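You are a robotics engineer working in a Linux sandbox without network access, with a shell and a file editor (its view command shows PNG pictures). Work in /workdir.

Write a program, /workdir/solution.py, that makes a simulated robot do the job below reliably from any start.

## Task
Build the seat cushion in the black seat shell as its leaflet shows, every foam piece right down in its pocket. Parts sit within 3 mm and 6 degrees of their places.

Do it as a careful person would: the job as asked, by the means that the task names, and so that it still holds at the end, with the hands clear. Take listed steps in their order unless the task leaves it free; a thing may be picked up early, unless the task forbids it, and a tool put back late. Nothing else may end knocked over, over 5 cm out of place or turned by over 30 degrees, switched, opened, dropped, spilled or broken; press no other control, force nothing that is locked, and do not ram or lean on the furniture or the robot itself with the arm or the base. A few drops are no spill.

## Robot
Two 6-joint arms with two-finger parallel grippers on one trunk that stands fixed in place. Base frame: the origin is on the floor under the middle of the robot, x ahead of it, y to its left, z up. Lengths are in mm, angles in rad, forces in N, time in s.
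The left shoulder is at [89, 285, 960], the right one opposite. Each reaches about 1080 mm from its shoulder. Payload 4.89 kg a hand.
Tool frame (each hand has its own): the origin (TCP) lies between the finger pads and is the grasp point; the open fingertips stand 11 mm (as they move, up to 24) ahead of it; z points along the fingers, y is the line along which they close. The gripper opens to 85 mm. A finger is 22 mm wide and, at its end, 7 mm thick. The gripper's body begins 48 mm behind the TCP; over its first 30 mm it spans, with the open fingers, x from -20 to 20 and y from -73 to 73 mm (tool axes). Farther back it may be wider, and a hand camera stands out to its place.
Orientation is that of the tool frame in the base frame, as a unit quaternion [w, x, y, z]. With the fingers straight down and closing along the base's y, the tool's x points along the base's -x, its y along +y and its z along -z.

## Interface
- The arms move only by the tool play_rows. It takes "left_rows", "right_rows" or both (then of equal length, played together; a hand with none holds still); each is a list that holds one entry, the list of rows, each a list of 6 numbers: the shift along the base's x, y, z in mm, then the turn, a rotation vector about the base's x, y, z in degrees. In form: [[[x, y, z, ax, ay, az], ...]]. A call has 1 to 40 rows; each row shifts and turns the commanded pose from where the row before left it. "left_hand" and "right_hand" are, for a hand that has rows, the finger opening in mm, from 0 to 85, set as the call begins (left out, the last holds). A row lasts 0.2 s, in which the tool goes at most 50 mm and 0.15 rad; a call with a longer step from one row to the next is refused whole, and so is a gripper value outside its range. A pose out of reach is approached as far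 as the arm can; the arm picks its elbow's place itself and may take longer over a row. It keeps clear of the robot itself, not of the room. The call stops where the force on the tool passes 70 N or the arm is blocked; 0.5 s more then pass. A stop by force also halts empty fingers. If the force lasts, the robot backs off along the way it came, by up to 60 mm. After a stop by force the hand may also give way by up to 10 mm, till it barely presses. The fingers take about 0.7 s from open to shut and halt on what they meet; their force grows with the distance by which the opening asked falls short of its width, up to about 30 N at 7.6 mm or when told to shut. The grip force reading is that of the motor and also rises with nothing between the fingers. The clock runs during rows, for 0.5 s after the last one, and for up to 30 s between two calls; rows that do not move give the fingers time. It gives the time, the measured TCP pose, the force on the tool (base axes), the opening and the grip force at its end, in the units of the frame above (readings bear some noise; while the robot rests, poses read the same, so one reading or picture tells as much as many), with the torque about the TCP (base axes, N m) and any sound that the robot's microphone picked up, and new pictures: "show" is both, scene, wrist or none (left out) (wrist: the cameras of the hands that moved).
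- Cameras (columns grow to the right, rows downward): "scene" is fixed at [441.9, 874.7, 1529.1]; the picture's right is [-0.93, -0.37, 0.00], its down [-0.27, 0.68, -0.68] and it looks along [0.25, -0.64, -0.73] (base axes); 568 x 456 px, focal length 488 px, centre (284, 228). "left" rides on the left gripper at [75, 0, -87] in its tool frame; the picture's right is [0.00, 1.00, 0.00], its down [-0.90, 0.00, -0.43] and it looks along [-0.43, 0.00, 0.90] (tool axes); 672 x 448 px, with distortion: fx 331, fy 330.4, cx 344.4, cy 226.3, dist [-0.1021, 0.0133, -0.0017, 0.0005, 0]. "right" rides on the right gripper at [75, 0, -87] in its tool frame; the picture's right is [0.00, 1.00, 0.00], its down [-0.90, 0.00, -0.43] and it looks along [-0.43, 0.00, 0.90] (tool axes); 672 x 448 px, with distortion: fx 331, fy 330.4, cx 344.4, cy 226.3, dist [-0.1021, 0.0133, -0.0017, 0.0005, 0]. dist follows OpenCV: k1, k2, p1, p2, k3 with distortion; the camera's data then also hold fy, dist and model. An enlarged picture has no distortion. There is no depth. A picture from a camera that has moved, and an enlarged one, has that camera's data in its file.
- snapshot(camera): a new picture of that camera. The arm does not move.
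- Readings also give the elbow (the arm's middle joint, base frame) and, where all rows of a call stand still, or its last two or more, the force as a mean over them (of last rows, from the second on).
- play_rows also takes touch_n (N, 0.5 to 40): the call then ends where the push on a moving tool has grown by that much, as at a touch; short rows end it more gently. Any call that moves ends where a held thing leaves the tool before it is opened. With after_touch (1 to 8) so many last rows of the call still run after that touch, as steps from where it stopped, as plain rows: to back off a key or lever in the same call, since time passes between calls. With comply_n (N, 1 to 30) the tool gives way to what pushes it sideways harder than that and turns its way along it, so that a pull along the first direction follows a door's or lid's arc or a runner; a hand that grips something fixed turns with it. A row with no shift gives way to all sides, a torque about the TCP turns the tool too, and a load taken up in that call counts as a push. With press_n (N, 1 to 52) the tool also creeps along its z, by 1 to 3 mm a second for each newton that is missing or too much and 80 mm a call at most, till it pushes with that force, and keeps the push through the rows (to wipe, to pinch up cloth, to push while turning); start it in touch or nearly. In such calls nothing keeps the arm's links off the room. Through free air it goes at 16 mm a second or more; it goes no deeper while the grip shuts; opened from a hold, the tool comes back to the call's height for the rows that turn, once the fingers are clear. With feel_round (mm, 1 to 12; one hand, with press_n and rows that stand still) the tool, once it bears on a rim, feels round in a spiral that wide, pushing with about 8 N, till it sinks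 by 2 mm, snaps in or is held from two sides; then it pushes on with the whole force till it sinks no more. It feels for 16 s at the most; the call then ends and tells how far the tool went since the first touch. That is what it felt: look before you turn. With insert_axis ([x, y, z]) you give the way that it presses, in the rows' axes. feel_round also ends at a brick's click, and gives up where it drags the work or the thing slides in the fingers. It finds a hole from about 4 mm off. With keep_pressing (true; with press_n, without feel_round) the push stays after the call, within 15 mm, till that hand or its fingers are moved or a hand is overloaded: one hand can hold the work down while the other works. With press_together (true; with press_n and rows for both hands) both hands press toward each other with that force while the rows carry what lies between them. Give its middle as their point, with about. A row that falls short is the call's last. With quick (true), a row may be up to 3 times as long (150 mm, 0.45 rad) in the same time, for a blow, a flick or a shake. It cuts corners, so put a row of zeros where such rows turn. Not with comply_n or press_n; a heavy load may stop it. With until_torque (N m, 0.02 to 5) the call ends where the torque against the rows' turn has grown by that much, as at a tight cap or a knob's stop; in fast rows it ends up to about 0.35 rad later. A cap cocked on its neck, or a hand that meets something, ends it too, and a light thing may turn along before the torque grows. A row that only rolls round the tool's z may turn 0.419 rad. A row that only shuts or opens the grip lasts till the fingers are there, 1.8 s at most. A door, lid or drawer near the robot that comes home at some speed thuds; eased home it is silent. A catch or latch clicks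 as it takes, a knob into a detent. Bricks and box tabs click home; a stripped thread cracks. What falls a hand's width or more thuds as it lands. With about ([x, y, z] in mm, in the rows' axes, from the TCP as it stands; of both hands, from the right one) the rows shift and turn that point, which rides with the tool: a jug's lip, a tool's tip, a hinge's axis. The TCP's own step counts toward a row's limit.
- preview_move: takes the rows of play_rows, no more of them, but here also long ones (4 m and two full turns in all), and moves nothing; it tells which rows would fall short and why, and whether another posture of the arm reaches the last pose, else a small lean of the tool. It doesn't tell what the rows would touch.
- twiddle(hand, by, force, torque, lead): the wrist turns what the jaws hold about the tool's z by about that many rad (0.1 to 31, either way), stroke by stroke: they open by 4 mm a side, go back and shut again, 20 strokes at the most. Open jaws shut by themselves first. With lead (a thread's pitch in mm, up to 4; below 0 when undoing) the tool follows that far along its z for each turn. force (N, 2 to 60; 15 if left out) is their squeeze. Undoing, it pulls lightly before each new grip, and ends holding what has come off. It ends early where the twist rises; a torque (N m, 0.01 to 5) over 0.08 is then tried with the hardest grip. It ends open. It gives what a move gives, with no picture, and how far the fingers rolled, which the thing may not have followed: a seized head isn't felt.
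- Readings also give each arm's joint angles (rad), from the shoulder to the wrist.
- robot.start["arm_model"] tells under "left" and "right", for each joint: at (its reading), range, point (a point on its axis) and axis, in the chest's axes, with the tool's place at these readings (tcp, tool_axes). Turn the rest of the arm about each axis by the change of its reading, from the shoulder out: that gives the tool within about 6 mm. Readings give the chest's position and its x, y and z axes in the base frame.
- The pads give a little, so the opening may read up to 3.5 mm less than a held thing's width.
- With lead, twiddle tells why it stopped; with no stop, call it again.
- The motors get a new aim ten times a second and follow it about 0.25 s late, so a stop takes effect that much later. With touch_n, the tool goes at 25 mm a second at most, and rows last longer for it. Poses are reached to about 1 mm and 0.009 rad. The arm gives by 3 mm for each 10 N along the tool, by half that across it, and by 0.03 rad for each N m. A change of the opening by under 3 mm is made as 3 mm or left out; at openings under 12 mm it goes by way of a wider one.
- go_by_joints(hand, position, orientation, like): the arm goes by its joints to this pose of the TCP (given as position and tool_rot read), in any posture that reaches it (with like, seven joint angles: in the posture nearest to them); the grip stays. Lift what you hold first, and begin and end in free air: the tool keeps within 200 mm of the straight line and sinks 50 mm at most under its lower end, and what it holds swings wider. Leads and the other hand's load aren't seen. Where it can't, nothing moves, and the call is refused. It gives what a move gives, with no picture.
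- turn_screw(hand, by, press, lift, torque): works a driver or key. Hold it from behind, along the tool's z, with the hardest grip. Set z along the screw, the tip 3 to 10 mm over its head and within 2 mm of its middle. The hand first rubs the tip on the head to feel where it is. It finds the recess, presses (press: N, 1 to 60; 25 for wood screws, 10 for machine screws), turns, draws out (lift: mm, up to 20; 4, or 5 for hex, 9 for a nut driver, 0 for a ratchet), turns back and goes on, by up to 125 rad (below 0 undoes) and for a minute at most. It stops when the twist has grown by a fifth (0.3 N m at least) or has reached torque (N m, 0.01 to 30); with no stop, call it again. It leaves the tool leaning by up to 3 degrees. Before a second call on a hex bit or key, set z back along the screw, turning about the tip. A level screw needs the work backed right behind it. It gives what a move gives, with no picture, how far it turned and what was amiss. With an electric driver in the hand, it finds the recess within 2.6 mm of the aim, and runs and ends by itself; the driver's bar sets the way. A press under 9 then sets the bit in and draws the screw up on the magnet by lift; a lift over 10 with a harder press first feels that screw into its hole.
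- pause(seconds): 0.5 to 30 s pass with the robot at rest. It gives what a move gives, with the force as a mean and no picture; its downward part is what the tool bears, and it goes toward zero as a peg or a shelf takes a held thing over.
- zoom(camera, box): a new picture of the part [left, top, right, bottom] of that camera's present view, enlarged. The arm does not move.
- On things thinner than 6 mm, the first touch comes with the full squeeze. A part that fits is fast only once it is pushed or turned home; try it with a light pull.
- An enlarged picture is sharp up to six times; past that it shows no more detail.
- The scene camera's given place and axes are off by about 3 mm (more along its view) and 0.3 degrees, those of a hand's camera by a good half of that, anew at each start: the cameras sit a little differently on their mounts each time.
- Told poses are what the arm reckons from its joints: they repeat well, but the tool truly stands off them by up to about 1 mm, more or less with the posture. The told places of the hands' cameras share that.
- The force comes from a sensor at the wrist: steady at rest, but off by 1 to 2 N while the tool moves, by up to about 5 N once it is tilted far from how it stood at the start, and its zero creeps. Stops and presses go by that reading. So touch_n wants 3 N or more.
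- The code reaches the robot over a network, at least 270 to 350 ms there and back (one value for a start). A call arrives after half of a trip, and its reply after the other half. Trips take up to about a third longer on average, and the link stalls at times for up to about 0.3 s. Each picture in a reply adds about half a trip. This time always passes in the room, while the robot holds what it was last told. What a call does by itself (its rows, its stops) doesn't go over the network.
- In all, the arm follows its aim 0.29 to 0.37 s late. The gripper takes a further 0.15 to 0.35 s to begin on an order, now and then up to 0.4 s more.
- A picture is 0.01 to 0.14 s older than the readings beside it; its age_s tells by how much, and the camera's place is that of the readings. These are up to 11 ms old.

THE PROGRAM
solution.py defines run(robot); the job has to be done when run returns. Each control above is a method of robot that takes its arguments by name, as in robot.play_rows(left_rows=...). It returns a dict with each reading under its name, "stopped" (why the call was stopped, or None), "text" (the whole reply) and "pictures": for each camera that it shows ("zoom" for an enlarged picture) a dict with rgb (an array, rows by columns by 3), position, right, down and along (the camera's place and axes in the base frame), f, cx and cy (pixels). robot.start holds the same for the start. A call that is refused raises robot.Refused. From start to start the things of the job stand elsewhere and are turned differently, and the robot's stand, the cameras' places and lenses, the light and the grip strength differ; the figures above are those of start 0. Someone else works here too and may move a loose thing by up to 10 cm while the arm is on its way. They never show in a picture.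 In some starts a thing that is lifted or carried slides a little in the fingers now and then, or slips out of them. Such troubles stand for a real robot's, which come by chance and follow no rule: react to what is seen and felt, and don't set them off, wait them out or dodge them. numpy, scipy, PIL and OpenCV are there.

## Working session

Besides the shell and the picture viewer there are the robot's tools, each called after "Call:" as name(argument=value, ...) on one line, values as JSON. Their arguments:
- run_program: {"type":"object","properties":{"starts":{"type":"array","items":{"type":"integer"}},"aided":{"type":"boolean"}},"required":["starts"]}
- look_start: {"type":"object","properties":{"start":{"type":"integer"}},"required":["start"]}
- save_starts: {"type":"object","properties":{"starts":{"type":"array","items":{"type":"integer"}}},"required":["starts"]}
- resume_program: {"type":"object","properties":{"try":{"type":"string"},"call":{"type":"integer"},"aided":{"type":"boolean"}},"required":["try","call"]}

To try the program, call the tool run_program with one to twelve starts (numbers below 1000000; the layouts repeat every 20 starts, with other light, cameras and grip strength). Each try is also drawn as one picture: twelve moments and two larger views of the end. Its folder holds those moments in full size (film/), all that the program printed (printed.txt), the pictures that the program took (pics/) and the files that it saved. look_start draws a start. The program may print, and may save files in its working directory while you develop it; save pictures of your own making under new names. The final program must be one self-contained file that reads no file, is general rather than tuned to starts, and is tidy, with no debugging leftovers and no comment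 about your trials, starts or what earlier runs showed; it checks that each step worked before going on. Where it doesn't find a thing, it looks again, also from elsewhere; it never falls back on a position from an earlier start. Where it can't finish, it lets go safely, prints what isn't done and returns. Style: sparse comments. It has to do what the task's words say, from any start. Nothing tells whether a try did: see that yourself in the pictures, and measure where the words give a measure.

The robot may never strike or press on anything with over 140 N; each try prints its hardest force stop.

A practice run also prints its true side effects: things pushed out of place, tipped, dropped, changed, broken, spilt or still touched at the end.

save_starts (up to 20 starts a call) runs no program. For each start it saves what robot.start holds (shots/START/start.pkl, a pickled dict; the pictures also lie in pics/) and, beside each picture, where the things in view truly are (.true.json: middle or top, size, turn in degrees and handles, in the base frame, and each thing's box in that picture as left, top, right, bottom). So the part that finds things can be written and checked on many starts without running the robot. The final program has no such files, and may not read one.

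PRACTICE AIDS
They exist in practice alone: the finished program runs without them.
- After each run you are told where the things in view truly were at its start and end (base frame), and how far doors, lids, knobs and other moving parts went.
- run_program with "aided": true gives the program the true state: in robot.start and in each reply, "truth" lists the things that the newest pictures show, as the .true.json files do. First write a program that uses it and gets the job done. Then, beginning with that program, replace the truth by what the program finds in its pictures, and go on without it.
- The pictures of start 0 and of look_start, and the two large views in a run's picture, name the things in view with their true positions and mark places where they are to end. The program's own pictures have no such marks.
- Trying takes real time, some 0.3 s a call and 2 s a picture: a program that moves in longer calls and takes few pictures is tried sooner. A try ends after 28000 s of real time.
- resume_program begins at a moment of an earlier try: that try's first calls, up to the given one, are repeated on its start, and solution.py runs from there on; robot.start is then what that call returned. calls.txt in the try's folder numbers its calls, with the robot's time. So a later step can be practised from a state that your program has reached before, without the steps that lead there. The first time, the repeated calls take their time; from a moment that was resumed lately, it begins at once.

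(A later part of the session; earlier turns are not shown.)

```bash
cd /workdir && cat src/h_job.py
```

```text
# Places round the middle of the work from which the bench is searched.
NEAR_RING = ((-140, 240), (100, 240), (120, 0), (100, -240), (-140, -240), (-140, 0))
WIDE_RING = ((-170, 120), (30, 380), (220, 330), (0, 130), (0, -130), (220, -330), (-20, -400), (-170, -120))


class Unfinished(Exception):
    """The job can't go on."""


class Dropped(Exception):
    """The part has left the fingers."""


class Builder:
    def __init__(self, robot):
        self.robot = robot
        self.hands = {name: Hand(robot, name) for name in HANDS}
        self.hand = self.hands["left"]
        self.bench = None
        self.load = None

    # Moving and looking

    def held(self):
        return self.hand.T @ self.load.grip

    def move(self, *aims, **options):
        """Moves the hand in use; returns why it stopped short, if it did."""
        stopped = self.hand.go(*aims, **options)
        if stopped: log("   stopped:", stopped, self.hand.aim, self.hand.width, self.hand.force)  #dev
        if self.load and self.hand.width < 0.55 * self.load.width:
            raise Dropped
        return stopped

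    def travel(self, aim, width=None, look=True):
        """Goes over everything on the bench to the aim or, if that is low, to above it."""
        hand, top = self.hand, self.bench.top()
        floor, riding, step = top + TRAVEL, skin(gripper(85)), 45
        if self.load:
            carried = apply(self.load.grip, skin(self.load.kind.boxes))
            hang = min((carried @ frame(a)[2, :3]).min() for a in np.linspace(hand.aim, aim, 5))
            floor, riding = max(floor, top + CARRY - hang), np.vstack([riding, carried])
            step = 30 if self.load.kind.turns == 4 else 20
        elif hand.aim[2] < floor - 15:
            self.move(at_height(hand.aim, floor), step=20)
        aim = at_height(aim, max(aim[2], floor))
        for _ in range(2):
            before = hand.aim
            way = route(self.bench, hand.name, before, aim, floor, riding)
            if not self.move(*way, width=width, step=step, look=look):
                return True
            if hand.reply["stopped"] or np.linalg.norm(hand.force) > 12:
                back = (before - hand.aim)[:3] * [1, 1, 0]
                self.move(hand.aim + [*back * min(1, 40 / (np.linalg.norm(back) + 1)), 0, 0], step=10)
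                self.move(raised(hand.aim, 60), step=15)
                break
        return False

    def park(self):
        side = 1 if self.hand.name == "left" else -1
        self.travel(tool((470 + side * 50, side * 560, self.bench.level + 330)), look=False)

    def use(self, name):
        if self.hand.name != name:
            self.park()
            self.hand = self.hands[name]

    def view(self):
        view = self.hand.view()
        record(self, view)  #dev
        return view

    def observe(self):
        view = self.view()
        if self.load:
            view.hide([(self.load.kind.boxes, self.held())], 8)
        self.bench.notice(view)
        return view

    def looks(self, spot, offsets):
        """Yields the view from each (x, y, z, yaw) off the spot, or from as near there as a hand safely gets."""
        bench = self.bench
        for *offset, yaw in offsets:
            names = sorted(HANDS, key=lambda name: name != self.hand.name)[:1 if self.load else 2]
            wish = tool(spot + offset, yaw)
            for aim, name in itertools.product(np.linspace(wish, [*bench.shell[:2, 3] - [60, 0], *wish[2:]], 9), names):
                if reaches(name, aim) and (bench.beyond(aim) < 100 or aim[2] > bench.level + 250) \
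                        and clearance(apply(frame(aim), skin(gripper(85))), bench.stand()) > 25:
                    self.use(name)
                    self.travel(aim, width=None if self.load else 85)
                    yield self.observe()
                    break

    # Finding the things

    def first_views(self):
        """The start's pictures, then more from the height at which the hands start."""
        views = [View(self.robot.start["pictures"]["scene"])] + [h.view() for h in self.hands.values()]
        yield views
        height = max(h.aim[2] for h in self.hands.values())
        for name, x, y in (("right", 480, -400), ("left", 480, 150), ("left", 650, 150), ("left", 600, 450)):
            self.hands[name].go(tool((x, y, height)), look=True)
            views.append(self.hands[name].view())
            yield views

    def find_work(self):
        for views in self.first_views():
            shell, score = find_shell(views, range(620, 861, 30))
            leaflet = find_leaflet(views, shell) if score > 0.7 else None
            log("shell", vec(shell), score, None if leaflet is None else vec(leaflet))  #dev
            if leaflet is not None:
                break
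        if score <= 0.7:
            raise Unfinished("the seat shell wasn't found")
        self.bench = Bench(shell, leaflet, shell[:3, 3])
        self.hand = self.hands["right"]
        self.use("left")
        view, seen = self.sight_empty_shell(shell)
        for _ in range(4):
            before, level = seen, self.feel_level(seen)
            view, seen = self.sight_empty_shell(before)
            if gap(seen, before) < 5:
                break
        shell = pose((*seen[:2, 3], level), yaw_of(seen))
        self.hand.wood = view.wood
        self.hand.saw_too_high(seen[2, 3] - level)
        view.eye[2] -= self.hand.mount_error
        self.bench = Bench(shell, find_leaflet(views + [view], shell), self.bench.middle)
        self.bench.notice(view)

    def sight_empty_shell(self, guess):
        """A close view of the shell and its pose there."""
        views = []
        for offset in ((-20, 0, 230), (0, 60, 260), (-60, -60, 260)):
            self.travel(tool(guess[:3, 3] + offset))
            views.append(self.view())
            for start in shell_guesses(views, guess):
                result = fit(views[-1:], SHELL, start, (20, 20, 20, 0.2, 0.2, 6), reaches=(20, 14, 9, 5, 3, 2, 1.5))
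                log("close", vec(result.T), result.share, result.count)  #dev
                if result.share > 0.68:
                    return views[-1], pose(result.T[:3, 3], yaw_of(result.T))
        raise Unfinished("the seat shell wasn't found")

    def feel_level(self, shell):
        """The bench's height, from a light touch on the floor of an empty pocket."""
        pocket = shell @ STEPS[1][1][1]
        aim = tool(pocket[:3, 3] + fingertip(0) * UP, wrap(yaw_of(shell), 90))
        self.travel(aim, width=0, look=False)
        self.move(raised(aim, 30), step=20)
        touched = self.move(raised(aim, -10), step=2, touch=4)
        off = self.hand.T[2, 3] - aim[2]
        log("level", shell[2, 3], shell[2, 3] + off, self.hand.force)  #dev
        self.move(raised(aim, 40), step=10)
        return shell[2, 3] + (off if touched and abs(off) < 9 else 0)

    def survey(self, ring, done):
        """Looks from the ring's places, then straight at what was only glimpsed, till done; returns the views."""
        def tour():
            yield from self.looks(self.bench.middle, [(x, y, 260, 0) for x, y in ring])
            for part in [p for p in self.bench.loose if not p.sure]:
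                yield from self.looks(part.T[:3, 3], ((0, 50, 240, 0), (-30, -50, 240, 0)))

        views = []
        for view in tour():
            views.append(view)
            if done():
                break
        log("loose", [(p.kind.colour, p.T[:2, 3].round().tolist(), round(p.seen_from), p.sure) for p in self.bench.loose], [k.name for k in self.bench.missing()])  #dev
        return views

    def examine(self, kind, spot):
        """Looks from several sides for a part that has fallen or lies askew at about that spot."""
        bench = self.bench
        log("!examine", kind.colour, spot[:3])  #dev
        spot, before = np.array([*spot[:2], bench.level]), list(bench.loose)
        views = list(self.looks(spot, ((10, 120, 200, 0), (60, 0, 200, 0), (10, -120, 200, 0), (-60, 0, 200, 0))))
        if views:
            self.sight_shell(views[-1])
        bench.loose = [p for p in bench.loose if p in before or p.kind is not kind or gap(p.T, pose(spot)) > 130]
        for kind in [kind] + [k for k in bench.missing() if k is not kind] if views else ():
            evidence = [unexplained(view, kind, bench.parts(), bench.shell) for view in views]
            for seed in itertools.islice(filter(bench.may_hold_a_part, likely_spots(views, evidence, spot, 200)), 2):
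                T = find_lying(views, evidence, kind, seed, alike(kind, bench.parts()))
                if T is not None and bench.stands_free(kind, T):
                    bench.enter(kind, T)
                elif T is not None:
                    bench.loose.append(Part(kind, T, 300, stray=True))
                if T is not None and kind not in bench.missing():
                    break

    def search(self, kind):
        """Looks all over the bench for a part of this kind, standing or not; returns whether it found one."""
        bench = self.bench

        def found():
            return any(part.kind is kind and part.sure for part in bench.loose)

        views = self.survey(NEAR_RING + WIDE_RING, found)
        if not found():
            bench.loose = [part for part in bench.loose if part.sure]
            evidence = [unexplained(view, kind, bench.parts(), bench.shell) for view in views]
            spots = likely_spots(views, evidence, bench.middle, 600)
            for spot in itertools.islice(filter(bench.may_hold_a_part, spots), 4):
                self.examine(kind, spot)
                if found():
                    break
        return found()

    def sight_shell(self, view, least=0.68):
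        """The shell's pose in this picture, if it is about where it was."""
        bench = self.bench
        hidden = bench.lying_about() + ([(self.load.kind.boxes, self.held())] if self.load else [])
        result = fit([view], SHELL, bench.shell, (4, 4, 3, 0.25, 0.25, 2), hidden=hidden, riders=bench.seated)
        log("   shell", vec(inverse(bench.shell) @ result.T), round(result.share, 2), result.count, result.spread[:3])  #dev
        if result.share < least or result.count < 60 or result.spread[:3].max() > 0.7:
            return None
        bench.set_shell(result.T)
        self.hand.saw_too_high(result.T[2, 3] - bench.level)
        return result.T

    def refind_shell(self):
        bench, views = self.bench, []
        offsets = ((-30, 0, 290, 0), (-30, 130, 290, 0), (-30, -130, 290, 0), (80, 0, 290, 0))
        for view in self.looks(bench.shell[:3, 3], offsets):
            views.append(view)
            for guess in shell_guesses(views, bench.shell):
                result = fit(views, SHELL, guess, (10, 10, 3, 0.2, 0.2, 5), reaches=(12, 8, 5, 3, 2, 1.5),
                             hidden=bench.lying_about(), riders=bench.seated)
                log("refind", vec(guess), vec(result.T), result.share, result.count)  #dev
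                if result.share > 0.68 and result.count > 100:
                    bench.set_shell(result.T)
                    return
        raise Unfinished("the seat shell is no longer to be seen")

    def sight_load(self, view):
        """Finds how the part now sits in the fingers; returns whether that worked."""
        kind, home = self.load.kind, self.hand.T @ self.load.first_grip
        options = dict(reaches=(5, 3, 2, 1.5), squash=min(1.0, self.hand.width / kind.thickness), home=home)
        results = [fit([view], kind, guess, (1.5, 1.5, 6, 0.5, 0.6, 1.5), **options)
                   for guess in (self.held(), home, shifted(home, -7 * UP), shifted(home, -14 * UP))]
        result = max(results, key=lambda r: r.share * r.count)
        log("   load", vec(inverse(home) @ result.T), round(result.share, 2), result.count, "w", self.hand.width)  #dev
        if result.share > 0.55:
            self.load.grip = inverse(self.hand.T) @ result.T
        return result.share > 0.55

    def in_pocket(self, view, shell, kind, place):
        """Whether the picture shows the part right down in its pocket."""
        others = [(k.boxes, shell @ p) for k, p in self.bench.seated if p is not place]
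        home = shell @ place
        nearer = [(b, T) for b, T in others if b is kind.boxes or gap(T, pose(view.eye)) < gap(home, pose(view.eye))]
        result = fit([view], sunk(kind), home, (1.5, 1.5, 3, 3, 3, 2), reaches=(5, 3, 2, 1.5), hidden=nearer)
        good = result.share > 0.7 and result.count > 30 and sits(kind, home, result.T)
        log("   seat", kind.colour, vec(inverse(home) @ result.T), round(result.share, 2), result.count, good)  #dev
        return good

    def confirm(self, kind, place, *at_hand):
        """Looks at a filled pocket, if need be from more sides; a part that isn't right down becomes a stray."""
        bench = self.bench
        spot = apply(bench.shell @ place, [0, 0, kind.height])
        for view in itertools.chain(at_hand, self.looks(spot, [(0, 0, 100, yaw) for yaw in (-50, 50)])):
            shell = self.sight_shell(view)
            if shell is not None and self.in_pocket(view, shell, kind, place):
                return True
        bench.seated = [seat for seat in bench.seated if seat[1] is not place]
        self.refind_shell()
        self.examine(kind, apply(bench.shell, place[:3, 3]))
        return False

    # Handling one part

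    def plan(self, kind, place):
        return make_plan(self.bench, kind, place, {name: hand.aim for name, hand in self.hands.items()})

    def approach(self, plan, place):
        """Goes over the planned part and looks at it; returns the plan for what is there, if it is near."""
        part, kind = plan.part, plan.part.kind
        self.use(plan.hand)
        if not self.travel(raised(plan.aim, HOVER), width=kind.thickness + OPENING):
            self.bench.failed.append((plan.hand, plan.aim))
            return None
        part.seen_from = np.inf
        self.observe()
        if part.seen_from == np.inf and part in self.bench.loose:
            self.look_again(part)
        fresh = self.plan(kind, place)
        if fresh and fresh.part is part and fresh.hand == plan.hand \
                and np.abs(fresh.aim - plan.aim)[[0, 1, 3, 4]].max() < 12:
            return fresh
        return None

    def look_again(self, part):
        self.bench.loose.remove(part)
        self.examine(part.kind, apply(part.T, part.kind.middle))

    def shut(self, part, load, opening):
        """Shuts the fingers; returns whether the part is between them."""
        self.move(width=0, still=5)
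        self.move(still=1)
        log("   shut", self.hand.width, self.hand.reply[self.hand.name + "_gripper_force"])  #dev
        if 0.55 * load.width < self.hand.width < load.width + 3:
            self.bench.lift(part)
            self.load = load
        else:
            self.move(width=opening, still=5)
        return self.load is not None

    def pick(self, plan):
        """Takes the standing part under the hand; returns whether it is in the fingers."""
        hand, part, kind, aim = self.hand, plan.part, plan.part.kind, plan.aim
        self.move(raised(aim, kind.height - kind.grip + 45), step=15)
        if not self.move(aim, step=5, touch=6, look=True):
            result = fit([self.view()], kind, plan.start, (5, 5, 3, 0, 0, 5))
            log("   low", vec(inverse(plan.start) @ result.T), round(result.share, 2), result.count)  #dev
            if result.share > 0.55 and gap(result.T, plan.start) < 8:
                centred = grip_aim(kind, result.T, aim[4])
                centred[2:4] = aim[2], aim[3] + wrap(centred[3] - aim[3])
                self.move(hand.toward(centred), step=3, still=1)
                x, _, z = apply(inverse(hand.T), result.T[:3, 3])
                load = Load(kind, pose((x, 0, z), pitch=aim[4] - 180), kind.thickness)
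                if self.shut(part, load, kind.thickness + OPENING):
                    return True
        self.move(raised(hand.aim, HOVER), step=20, look=True)
        self.observe()
        if part in self.bench.loose and gap(part.T, plan.start) < 8:
            self.bench.failed.append((hand.name, aim))
            self.look_again(part)
        return False

    def rescue(self, part):
        """Takes a stray part to a free place on the bench, standing or a move nearer to that."""
        bench, kind = self.bench, part.kind
        way = plan_rescue(bench, part, self.hand.name)
        log("!rescue", kind.colour, "lean", lean_of(part.T), way and (way[0], way[1].aim, way[1].moves, way[1].load.width, way[2]))  #dev
        if way is None:
            return self.look_again(part)
        name, hold, opening = way
        self.use(name)
        hand, aim = self.hand, hold.aim.copy()
        bench.failed.append((name, hold.aim))
        self.travel(raised(aim, HOVER), width=opening)
        result = fit([self.view()], kind, part.T, (3, 3, 3, 1, 1, 1), hidden=alike(kind, bench.parts(part)))
        log("   hover", result.T[:3, 3] - part.T[:3, 3], result.share, result.count)  #dev
        if result.share > 0.4:
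            across = frame(aim)[:3, 1]
            aim[:3] += across * (across @ (apply(result.T, kind.middle) - apply(part.T, kind.middle)))
            if opening < hold.span + 6:
                # With so little room, one finger is to slide down the rounded top and not to land on the foot.
                aim[:3] -= 1.5 * part.T[:3, 2]
            if self.move(hand.toward(aim), step=4, touch=5):
                self.move(raised(hand.aim, 3), step=2)
            if hand.T[2, 3] < aim[2] + 10 and self.shut(part, hold.load, opening):
                self.move(raised(hand.aim, 30), step=5)
                return self.put_aside()
        self.move(raised(hand.aim, 40), step=10)
        self.look_again(part)

    def let_go(self, extra):
        load, self.load = self.load, None
        self.move(width=load.width + extra, still=6)
        self.move(raised(self.hand.aim, 30), step=10)
        self.move(raised(self.hand.aim, HOVER - 30), step=20, look=True)

    def set_down(self, aim, part):
        """Lowers the held part to the bench and lets it go; returns whether it got down."""
        bench, spot = self.bench, apply(part.T, part.kind.middle)
        touched = False
        if self.travel(aim):
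            self.observe()
            if clearance(apply(part.T, skin(part.kind.boxes)), bench.parts()) > 5:
                touched = self.move(raised(aim, -13), step=4, touch=4) and self.hand.reply["stopped"]
        log("   set down", self.hand.T[2, 3] - aim[2], aim, part.stray)  #dev
        if not touched or self.hand.T[2, 3] > aim[2] + 16:
            bench.failed.append((self.hand.name, aim))
            bench.mark(spot, 30, False)
            return False
        self.let_go(OPENING)
        bench.loose.append(part)
        if part.stray:
            self.look_again(part)
        else:
            self.observe()
        return True

    def put_aside(self, place=None):
        for pocket in [place] * 2 + [None] * 4:
            _, aim, part = best_spot(self.bench, self.hand.name, self.load, self.held()[:3, 3], pocket)
            if aim is not None and self.set_down(aim, part):
                return
        raise Unfinished("there is no room to set a part down")

    def aim_for(self, end):
        aim = aim_of(pose(end[:3, 3], yaw_of(end)) @ inverse(self.load.grip))
        aim[3] = self.hand.aim[3] + wrap(aim[3] - self.hand.aim[3])
        return aim

    def insert(self, place):
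        """Lowers the held part into its pocket and lets it go there; returns whether it went right down."""
        bench, hand, kind = self.bench, self.hand, self.load.kind
        for _ in range(3):
            cost, end = best_end(bench, hand.name, kind, self.load.grip, bench.shell @ place)
            turned = inverse(bench.shell) @ end
            if cost == np.inf or not self.travel(aim_of(end @ inverse(self.load.grip))):
                return False
            view = self.view()
            if not self.sight_load(view):
                return False
            shell = self.sight_shell(view)
            if shell is not None:
                break
            self.refind_shell()
        else:
            return False
        aim = self.aim_for(shell @ turned)
        self.move(at_height(aim, hand.aim[2] - 8))
        for nudge in ((0, 0), (0, 0), (1.8, 0), (-1.8, 0), (0, 1.8), (0, -1.8)):
            if self.move(raised(aim, RIM - FLOOR + 6), step=5, touch=6, look=True):
                self.move(raised(hand.aim, 6), step=3, look=True)
            view = self.view()
            shell = self.sight_shell(view, 0.45) if self.sight_load(view) else None
            if shell is None:
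                return False
            aim = self.aim_for(shell @ turned @ pose((*nudge, 0)))
            if hand.T[2, 3] > aim[2] + 35:
                return False
            command = hand.toward(aim)
            self.move(raised(command, RIM - FLOOR + 4), step=3, still=1)
            self.move(raised(command, -6), step=2, touch=6)
            log("   depth", aim_of(hand.T) - aim, hand.force)  #dev
            if hand.T[2, 3] < aim[2] + 4.5:
                self.let_go(RELEASE)
                return True
        return False

    # The job

    def advance(self, kind, place):
        """Does the next thing toward filling this pocket."""
        bench = self.bench
        for part in [p for p in bench.loose if p.stray]:
            if part.kind is not kind or not sits(kind, bench.shell @ place, part.T):
                return self.rescue(part)
            bench.lift(part)
            return bench.seated.append((kind, place))
        plan = self.plan(kind, place)
        log("plan", kind.name, plan and (plan.hand, plan.aim, plan.direct, round(plan.cost, 2)))  #dev
        if plan is None:
            hemmed_in = [p for p in bench.loose if p.kind is kind and p.sure]
            if hemmed_in:
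                hemmed_in[0].stray = True
            elif not (self.search(kind) or self.search(kind)):
                raise Unfinished(f"no {kind.name} was found")
            return
        plan = self.approach(plan, place)
        if plan and self.pick(plan):
            if plan.direct and self.insert(place):
                bench.seated.append((kind, place))
                self.confirm(kind, place, self.view())
            else:
                self.put_aside(place)
                if plan.direct and bench.missing():
                    self.examine(bench.missing()[0], apply(bench.shell, place[:3, 3]))

    def fill(self, kind, place):
        for _ in range(24):
            if self.bench.filled(place):
                return
            try:
                self.advance(kind, place)
            except Dropped:
                fallen, self.load = self.load.kind, None
                log("DROPPED", fallen.name, self.hand.aim)  #dev
                self.examine(fallen, self.hand.aim)
        if not self.bench.filled(place):
            raise Unfinished(f"a {kind.name} couldn't be put in its pocket")

    def check(self):
        """Looks the whole cushion over; returns whether every part is right down."""
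        bench, doubtful = self.bench, list(self.bench.seated)
        for view in self.looks(bench.shell[:3, 3], ((-20, 0, 200, 0), (-20, 0, 200, 60), (-20, 0, 200, -60))):
            shell = self.sight_shell(view)
            doubtful = [seat for seat in doubtful if shell is None or not self.in_pocket(view, shell, *seat)]
            if not doubtful:
                break
        log("!doubtful", len(doubtful))  #dev
        return all(self.confirm(*seat) for seat in doubtful)

    def build(self):
        self.find_work()
        self.survey(NEAR_RING, lambda: not self.bench.missing())
        for _ in range(4):
            for kind, place in itertools.chain(*STEPS):
                self.fill(kind, place)
            if self.check():
                return
        raise Unfinished("not every part stays in its pocket")

    def stand_clear(self):
        """Sets down what is still held and lifts the hand away."""
        with contextlib.suppress(Unfinished, Dropped):
            if self.load:
                self.put_aside()
        if self.load:
            load, self.load = self.load, None
            self.move(at_height(self.hand.aim, self.bench.level + 30), step=4, touch=4)
            self.move(width=load.width + RELEASE, still=6)
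        if self.bench:
            self.move(at_height(self.hand.aim, max(self.hand.aim[2], self.bench.level + 260)), step=25)


def run(robot):
    builder = Builder(robot)
    try:
        builder.build()
    except (Unfinished, robot.Refused) as trouble:
        empty = [kind.name for kind, place in itertools.chain(*STEPS)
                 if not (builder.bench and builder.bench.filled(place))]
        print(f"Not done: {trouble}. Not in their pockets: {', '.join(empty) or 'none known'}.")
    with contextlib.suppress(robot.Refused):
        builder.stand_clear()
```

```bash
cd /workdir && cat src/a_base.py src/b_model.py src/e_arm.py
```

```text
"""Builds the seat cushion: three rows of foam cells, two hip guides, the knee pommel.

Parts and shell are found by fitting their outlines in the hand cameras' pictures.
A pose is a 4 x 4 matrix in mm. A part's frame has its origin under the middle of
its foot, z up and y across the faces that the fingers take.
"""
import contextlib
import functools
import itertools
from dataclasses import dataclass, replace

import cv2
import numpy as np
from scipy.ndimage import uniform_filter
from scipy.spatial import ConvexHull
from scipy.spatial.transform import Rotation

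HANDS = ("left", "right")
UP = np.array([0.0, 0.0, 1.0])


def pose(position=(0, 0, 0), yaw=0.0, pitch=0.0, roll=0.0):
    T = np.eye(4)
    T[:3, :3] = Rotation.from_euler("ZYX", [yaw, pitch, roll], degrees=True).as_matrix()
    T[:3, 3] = position
    return T


def apply(T, points):
    return np.asarray(points, float) @ T[:3, :3].T + T[:3, 3]


def inverse(T):
    return np.linalg.inv(T)


def shifted(T, by):
    T = T.copy()
    T[:3, 3] += by
    return T


def yaw_of(T):
    """Heading of a frame, taken from its y axis so that a pitch doesn't matter."""
    return np.degrees(np.arctan2(-T[0, 1], T[1, 1]))


def lean_of(T):
    return np.degrees(np.arccos(np.clip(T[2, 2], -1, 1)))


def wrap(angle, period=360.0):
    return (angle + period / 2) % period - period / 2


def gap(A, B):
    return np.hypot(*(A[:2, 3] - B[:2, 3]))


@dataclass(frozen=True)
class Box:
    """A box with rounded edges."""
    middle: tuple
    size: tuple
    radius: float = 0.0

    def corners(self, inset=0.0):
        signs = np.array(list(itertools.product((-1, 1), repeat=3)))
        return self.middle + signs * (np.array(self.size) / 2 - inset)

    def distance(self, points):
        q = np.abs(points - self.middle) - (np.array(self.size) / 2 - self.radius)
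        return np.linalg.norm(np.maximum(q, 0), axis=-1) + np.minimum(q.max(-1), 0) - self.radius


def slab(x, y, z, radius=0.0):
    lo, hi = np.sort(np.array([x, y, z], float), axis=1).T
    return Box(tuple((lo + hi) / 2), tuple(hi - lo), radius)


@dataclass(frozen=True, eq=False)
class Body:
    name: str
    colour: str
    boxes: tuple
    grip: float = 0.0   # height of the TCP over the foot
    turns: int = 1      # how many ways round it is the same
    step: float = 1.5

    @property
    def height(self):
        return max(b.middle[2] + b.size[2] / 2 for b in self.boxes)

    @property
    def thickness(self):
        return self.boxes[1].size[1]

    @property
    def middle(self):
        return np.array([0, 0, 0.45 * self.height])


def foam(name, colour, foot, block, height, radius, grip, turns):
    boxes = (Box((0, 0, 7), (*foot, 14), 2), Box((0, 0, height / 2), (*block, height), radius))
    return Body(name, colour, boxes, grip, turns)


YELLOW = foam("yellow cell", "yellow", (52, 52), (36, 36), 44, 7, 44, 4)
BLUE = foam("blue cell", "blue", (52, 52), (36, 36), 50, 7, 44, 4)
GREEN = foam("green cell", "green", (52, 52), (36, 36), 56, 7, 45, 4)
GUIDE = foam("hip guide", "grey", (110, 24), (104, 22), 82, 10, 75, 2)
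POMMEL = foam("knee pommel", "orange", (52, 36), (46, 32), 85, 14, 74, 2)
KINDS = (YELLOW, BLUE, GREEN, GUIDE, POMMEL)

# The shell's frame: x to the right and y to the back as in the leaflet's view from above.
PITCH, FLOOR, RIM = 58.0, 6.0, 17.0
BACK, SIDE, FRONT, TAB = 108.0, 146.0, -108.0, 29.0
SHELL = Body("shell", "black", (
    slab((-150.8, 150.8), (-69.6, 112.2), (0, 6.5), 2),
    slab((-33, 33), (-111.8, -60), (0, 6.5), 2),
    slab((-SIDE - 2.1, SIDE + 2.1), (BACK - 2 * PITCH - 2.1, BACK + 2.1), (0, RIM), 1),
    slab((-2 * PITCH - 2.1, 2 * PITCH + 2.1), (BACK - 3 * PITCH - 2.1, BACK), (0, RIM), 1),
    slab((-TAB - 2.1, TAB + 2.1), (FRONT - 2.1, -60), (0, RIM), 1)), step=4.0)

# The leaflet's steps, each a list of (part, its place in the shell's frame).
ROWS = ((BLUE, YELLOW, YELLOW, BLUE), (GREEN, YELLOW, BLUE, GREEN), (GREEN, BLUE, GREEN, GREEN))
STEPS = [[(kind, pose(((i - 1.5) * PITCH, BACK - (j + 0.5) * PITCH, FLOOR))) for i, kind in enumerate(row)]
         for j, row in enumerate(ROWS)]
STEPS.append([(GUIDE, pose((side * (SIDE + 2 * PITCH) / 2, BACK - PITCH, FLOOR), 90)) for side in (-1, 1)])
STEPS.append([(POMMEL, pose((0, (BACK - 3 * PITCH + FRONT) / 2, FLOOR)))])


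@functools.lru_cache(maxsize=None)
def sunk(kind):
    """What shows of a part that stands in its pocket."""
    foot, block = kind.boxes
    boxes = (Box((0, 0, 12), (*foot.size[:2], 4), 2), block)
    return Body(kind.name, kind.colour, boxes, kind.grip, kind.turns)


def on_bench(kind):
    """The part as it looks away from the shell, where its shaded sides can't be taken for that."""
    return replace(kind, colour="dim grey") if kind is GUIDE else kind


def rests(kind):
    """How a part can lie: (what is up in its frame, moves left till it stands, degrees it may be let go askew)."""
    foot, block = kind.boxes
    found = [(UP, 0, 11 if kind is POMMEL else 20), (-UP, 2, 10)]
    for axis, sign in itertools.product((0, 1), (1, -1)):
        droop = (foot.size[axis] - block.size[axis]) / 2 / (kind.height - block.radius - foot.size[2])
        up = sign * np.eye(3)[axis] - droop * UP
        found.append((up / np.linalg.norm(up), *(((1, 0), (2, 15))[axis] if kind is GUIDE else (1, 25))))
    return found


def sits(kind, home, T):
    """Whether a part at T is right down in the pocket at home."""
    off = inverse(home) @ T
    x, y, z = apply(off, kind.middle) - kind.middle
    return np.hypot(x, y) < 4 and abs(z) < 3.2 and lean_of(off) < 3.8 and abs(wrap(yaw_of(off), 360 / kind.turns)) < 5


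def ribs():
    runs = []
    for i, j in itertools.product(range(-2, 3), range(3)):
        runs.append(((i * PITCH, BACK - j * PITCH), (i * PITCH, BACK - (j + 1) * PITCH)))
    for i, j in itertools.product(range(-2, 2), range(1, 3)):
        runs.append(((i * PITCH, BACK - j * PITCH), ((i + 1) * PITCH, BACK - j * PITCH)))
    points, along = [], []
    for a, b in np.array(runs):
        for share in np.linspace(0.14, 0.86, 8):
            points.append([*(a + share * (b - a)), RIM - 1.3])
            along.append([*(b - a) / PITCH, 0])
    return np.array(points), np.array(along)


RIB_POINTS, RIB_ALONG = ribs()

# The leaflet's stand: the sheet leans back along its own z.
LEAFLET = Body("leaflet", "white", (slab((0, 2), (-211, 211), (0, 300)),), step=9.0)
LEAFLET_LEAN = 30.5
LEAFLET_STAND = (slab((0, 170), (-211, 211), (0, 300)),)

# A hue is log(red / green), log(blue / green). Each colour has a hue relative to the wood's,
# a tolerance and a range of lightness relative to the wood's.
WOOD = (0.23, -0.35)
COLOURS = {"wood": ((0, 0), 0.19, -1, 9), "black": ((-0.19, 0.31), 0.2, -1, 0.78),
           "grey": ((-0.19, 0.31), 0.18, 0.45, 1.75), "dim grey": ((-0.19, 0.31), 0.2, 0.12, 1.75),
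           "white": ((-0.19, 0.29), 0.17, 1.0, 9),
           "yellow": ((-0.03, -0.68), 0.27, 0.17, 9), "blue": ((-0.62, 0.72), 0.27, 0.14, 9),
           "green": ((-0.79, -0.24), 0.33, 0.14, 9), "orange": ((0.47, -0.6), 0.26, 0.14, 9)}
EDGE_NOISE = 1.0


# Heights over the tallest part of the TCP and of a carried part on the way, and over a grip for a look.
TRAVEL, CARRY, HOVER = 40.0, 16.0, 90.0
# How much wider than a part the fingers open to take it and to let it go.
OPENING, RELEASE = 18, 8
TILTS = range(-60, 41, 10)


def tool(position, yaw=0.0, tilt=0.0):
    """A hand's aim: its camera lies behind the heading yaw, and tilt swings the fingers ahead."""
    return np.array([*position, yaw, tilt], float)


def frame(aim):
    return pose(aim[:3], aim[3], 180 - aim[4])


def raised(aim, by):
    return aim + [0, 0, by, 0, 0]


def at_height(aim, z):
    return raised(aim, z - aim[2])


def placed(aim, spot, yaw):
    """An aim that is given round the origin, turned by yaw and taken to the spot."""
    return tool(apply(pose(spot, yaw), aim[:3]), wrap(aim[3] + yaw), aim[4])


def aim_of(T):
    """The aim nearest to a tool frame whose fingers close along a level line."""
    yaw = yaw_of(T)
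    z = pose(yaw=-yaw)[:3, :3] @ T[:3, 2]
    return tool(T[:3, 3], yaw, np.degrees(np.arctan2(z[0], -z[2])))


def fingertip(width):
    return 23.5 - 57 * (0.996 - np.sqrt(1 - ((width / 2 - 5) / 57) ** 2))


def gripper(width):
    """The hand as boxes in the tool frame."""
    tip, inner = fingertip(width), width / 2
    boxes = [slab((-20, 20), (-71, 71), (-48, -105)), slab((-55, 45), (-45, 45), (-87, -150)),
             slab((40, 98), (-15, 15), (-87, -125))]
    for s in (-1, 1):
        boxes += [slab((-11, 11), (s * inner, s * (inner + 7)), (tip, tip - 39)),
                  slab((-8, 8), (s * inner, s * (inner + 14)), (tip - 6, tip - 42)),
                  slab((-15, 15), (s * (inner - 1), s * (inner + 22)), (tip - 40, -50)),
                  slab((-15, 15), (s * inner, s * (inner + 34)), (tip - 46, -50))]
    return tuple(boxes)


def wrist_joints(hand, aim):
    """Middles of the arm's last joints, or None unless it gets there with its elbow bent and its wrist in range."""
    side = 1 if hand == "left" else -1
    shoulder, z = np.array([60, side * 420, 960]), frame(aim)[:3, 2]
    wrist = aim[:3] - 242 * z - shoulder
    far = np.hypot(*wrist[:2])
    if far < 200:
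        return None
    heading = np.arctan2(wrist[1], wrist[0]) + side * np.arcsin(134 / far)
    ahead = np.array([np.cos(heading), np.sin(heading), 0])
    axis = np.cross(UP, ahead)
    link = np.cross(z, axis)
    if np.linalg.norm(link) < 0.5:
        return None
    joint = wrist - 100 * link / np.linalg.norm(link)
    if not 150 < np.hypot(joint @ ahead, joint[2]) < 803 or abs(aim[3] - np.degrees(heading)) > 160:
        return None
    return shoulder + np.array([aim[:3] - 160 * z - shoulder, wrist, joint, joint + side * 134 * axis])


def reaches(hand, aim):
    return wrist_joints(hand, aim) is not None


class Hand:
    def __init__(self, robot, name):
        self.robot, self.name = robot, name
        self.read(robot.start)
        self.goal = self.T.copy()
        self.aim = aim_of(self.T)
        self.wood = None
        self.mount_error, self.sightings = 0.0, 0

    def read(self, reply):
        w, x, y, z = reply[self.name + "_tool_rot"]
        self.T = np.eye(4)
        self.T[:3, :3] = Rotation.from_quat([x, y, z, w]).as_matrix()
        self.T[:3, 3] = reply[self.name + "_position"]
        self.width = reply[self.name + "_width"]
        self.force = np.array(reply[self.name + "_wrist_force"])
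        self.reply = reply

    def play(self, rows, width, **options):
        if width is not None:
            options[self.name + "_hand"] = float(np.clip(width, 0, 85))
        reply = self.robot.play_rows(**{self.name + "_rows": [rows]}, **options)
        self.read(reply)
        return reply["stopped"]

    def go(self, *aims, width=None, step=45.0, touch=None, still=0, look=False):
        """Straight from aim to aim. Returns why it stopped short, or None."""
        rows, stations = [], []
        aim, goal = self.aim, self.goal
        for end in aims:
            way = end - aim
            count = int(np.ceil(max(np.linalg.norm(way[:3]) / step, np.hypot(*way[3:]) / 7.5, 1)))
            for k in range(1, count + 1):
                stations.append(aim + way * k / count)
                T = frame(stations[-1])
                turn = Rotation.from_matrix(T[:3, :3] @ goal[:3, :3].T).as_rotvec(degrees=True)
                rows.append([*(T[:3, 3] - goal[:3, 3]).tolist(), *turn.tolist()])
                goal = T
            aim = end
        for _ in range(still or (2 if look else 0 if rows else 1)):
            rows.append([0.0] * 6)
            stations.append(aim)
        options = {"touch_n": touch} if touch else {}
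        for first in range(0, len(rows), 40):
            if look and first + 40 >= len(rows):
                options["show"] = "wrist"
            stopped = self.play(rows[first:first + 40], width, **options)
            self.aim = stations[:first + 40][-1]
            self.goal = frame(self.aim)
            if stopped or np.linalg.norm(self.T[:3, 3] - self.aim[:3]) > 6:
                self.resync(stations[first:first + 40])
                return stopped or "fell short"
        return None

    def resync(self, stations):
        """After a stop, the commanded pose is where the tool got to."""
        self.goal = self.T.copy()
        self.aim = aim_of(self.T)
        near = min(stations, key=lambda s: np.linalg.norm(s[:3] - self.aim[:3]))
        self.aim[3] = near[3] + wrap(self.aim[3] - near[3])

    def toward(self, aim):
        """What to command so that the tool, which stands a little off its command, comes to aim."""
        off = aim_of(self.T) - self.aim
        off[3] = wrap(off[3])
        return aim - off

    def picture(self):
        pictures = self.reply.get("pictures") or {}
        if self.name not in pictures or self.reply["stopped"]:
            pictures = self.robot.snapshot(camera=self.name)["pictures"]
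        self.reply = dict(self.reply, pictures=None)
        return pictures[self.name]

    def view(self):
        view = View(self.picture(), self.wood)
        view.eye += self.mount_error * self.T[:3, 2]
        view.hide([(gripper(self.width), self.T)])
        return view

    def saw_too_high(self, by):
        """Learns how far along the tool the camera sits off its told place."""
        self.sightings += 1
        self.mount_error += by / min(self.sightings, 5)
```

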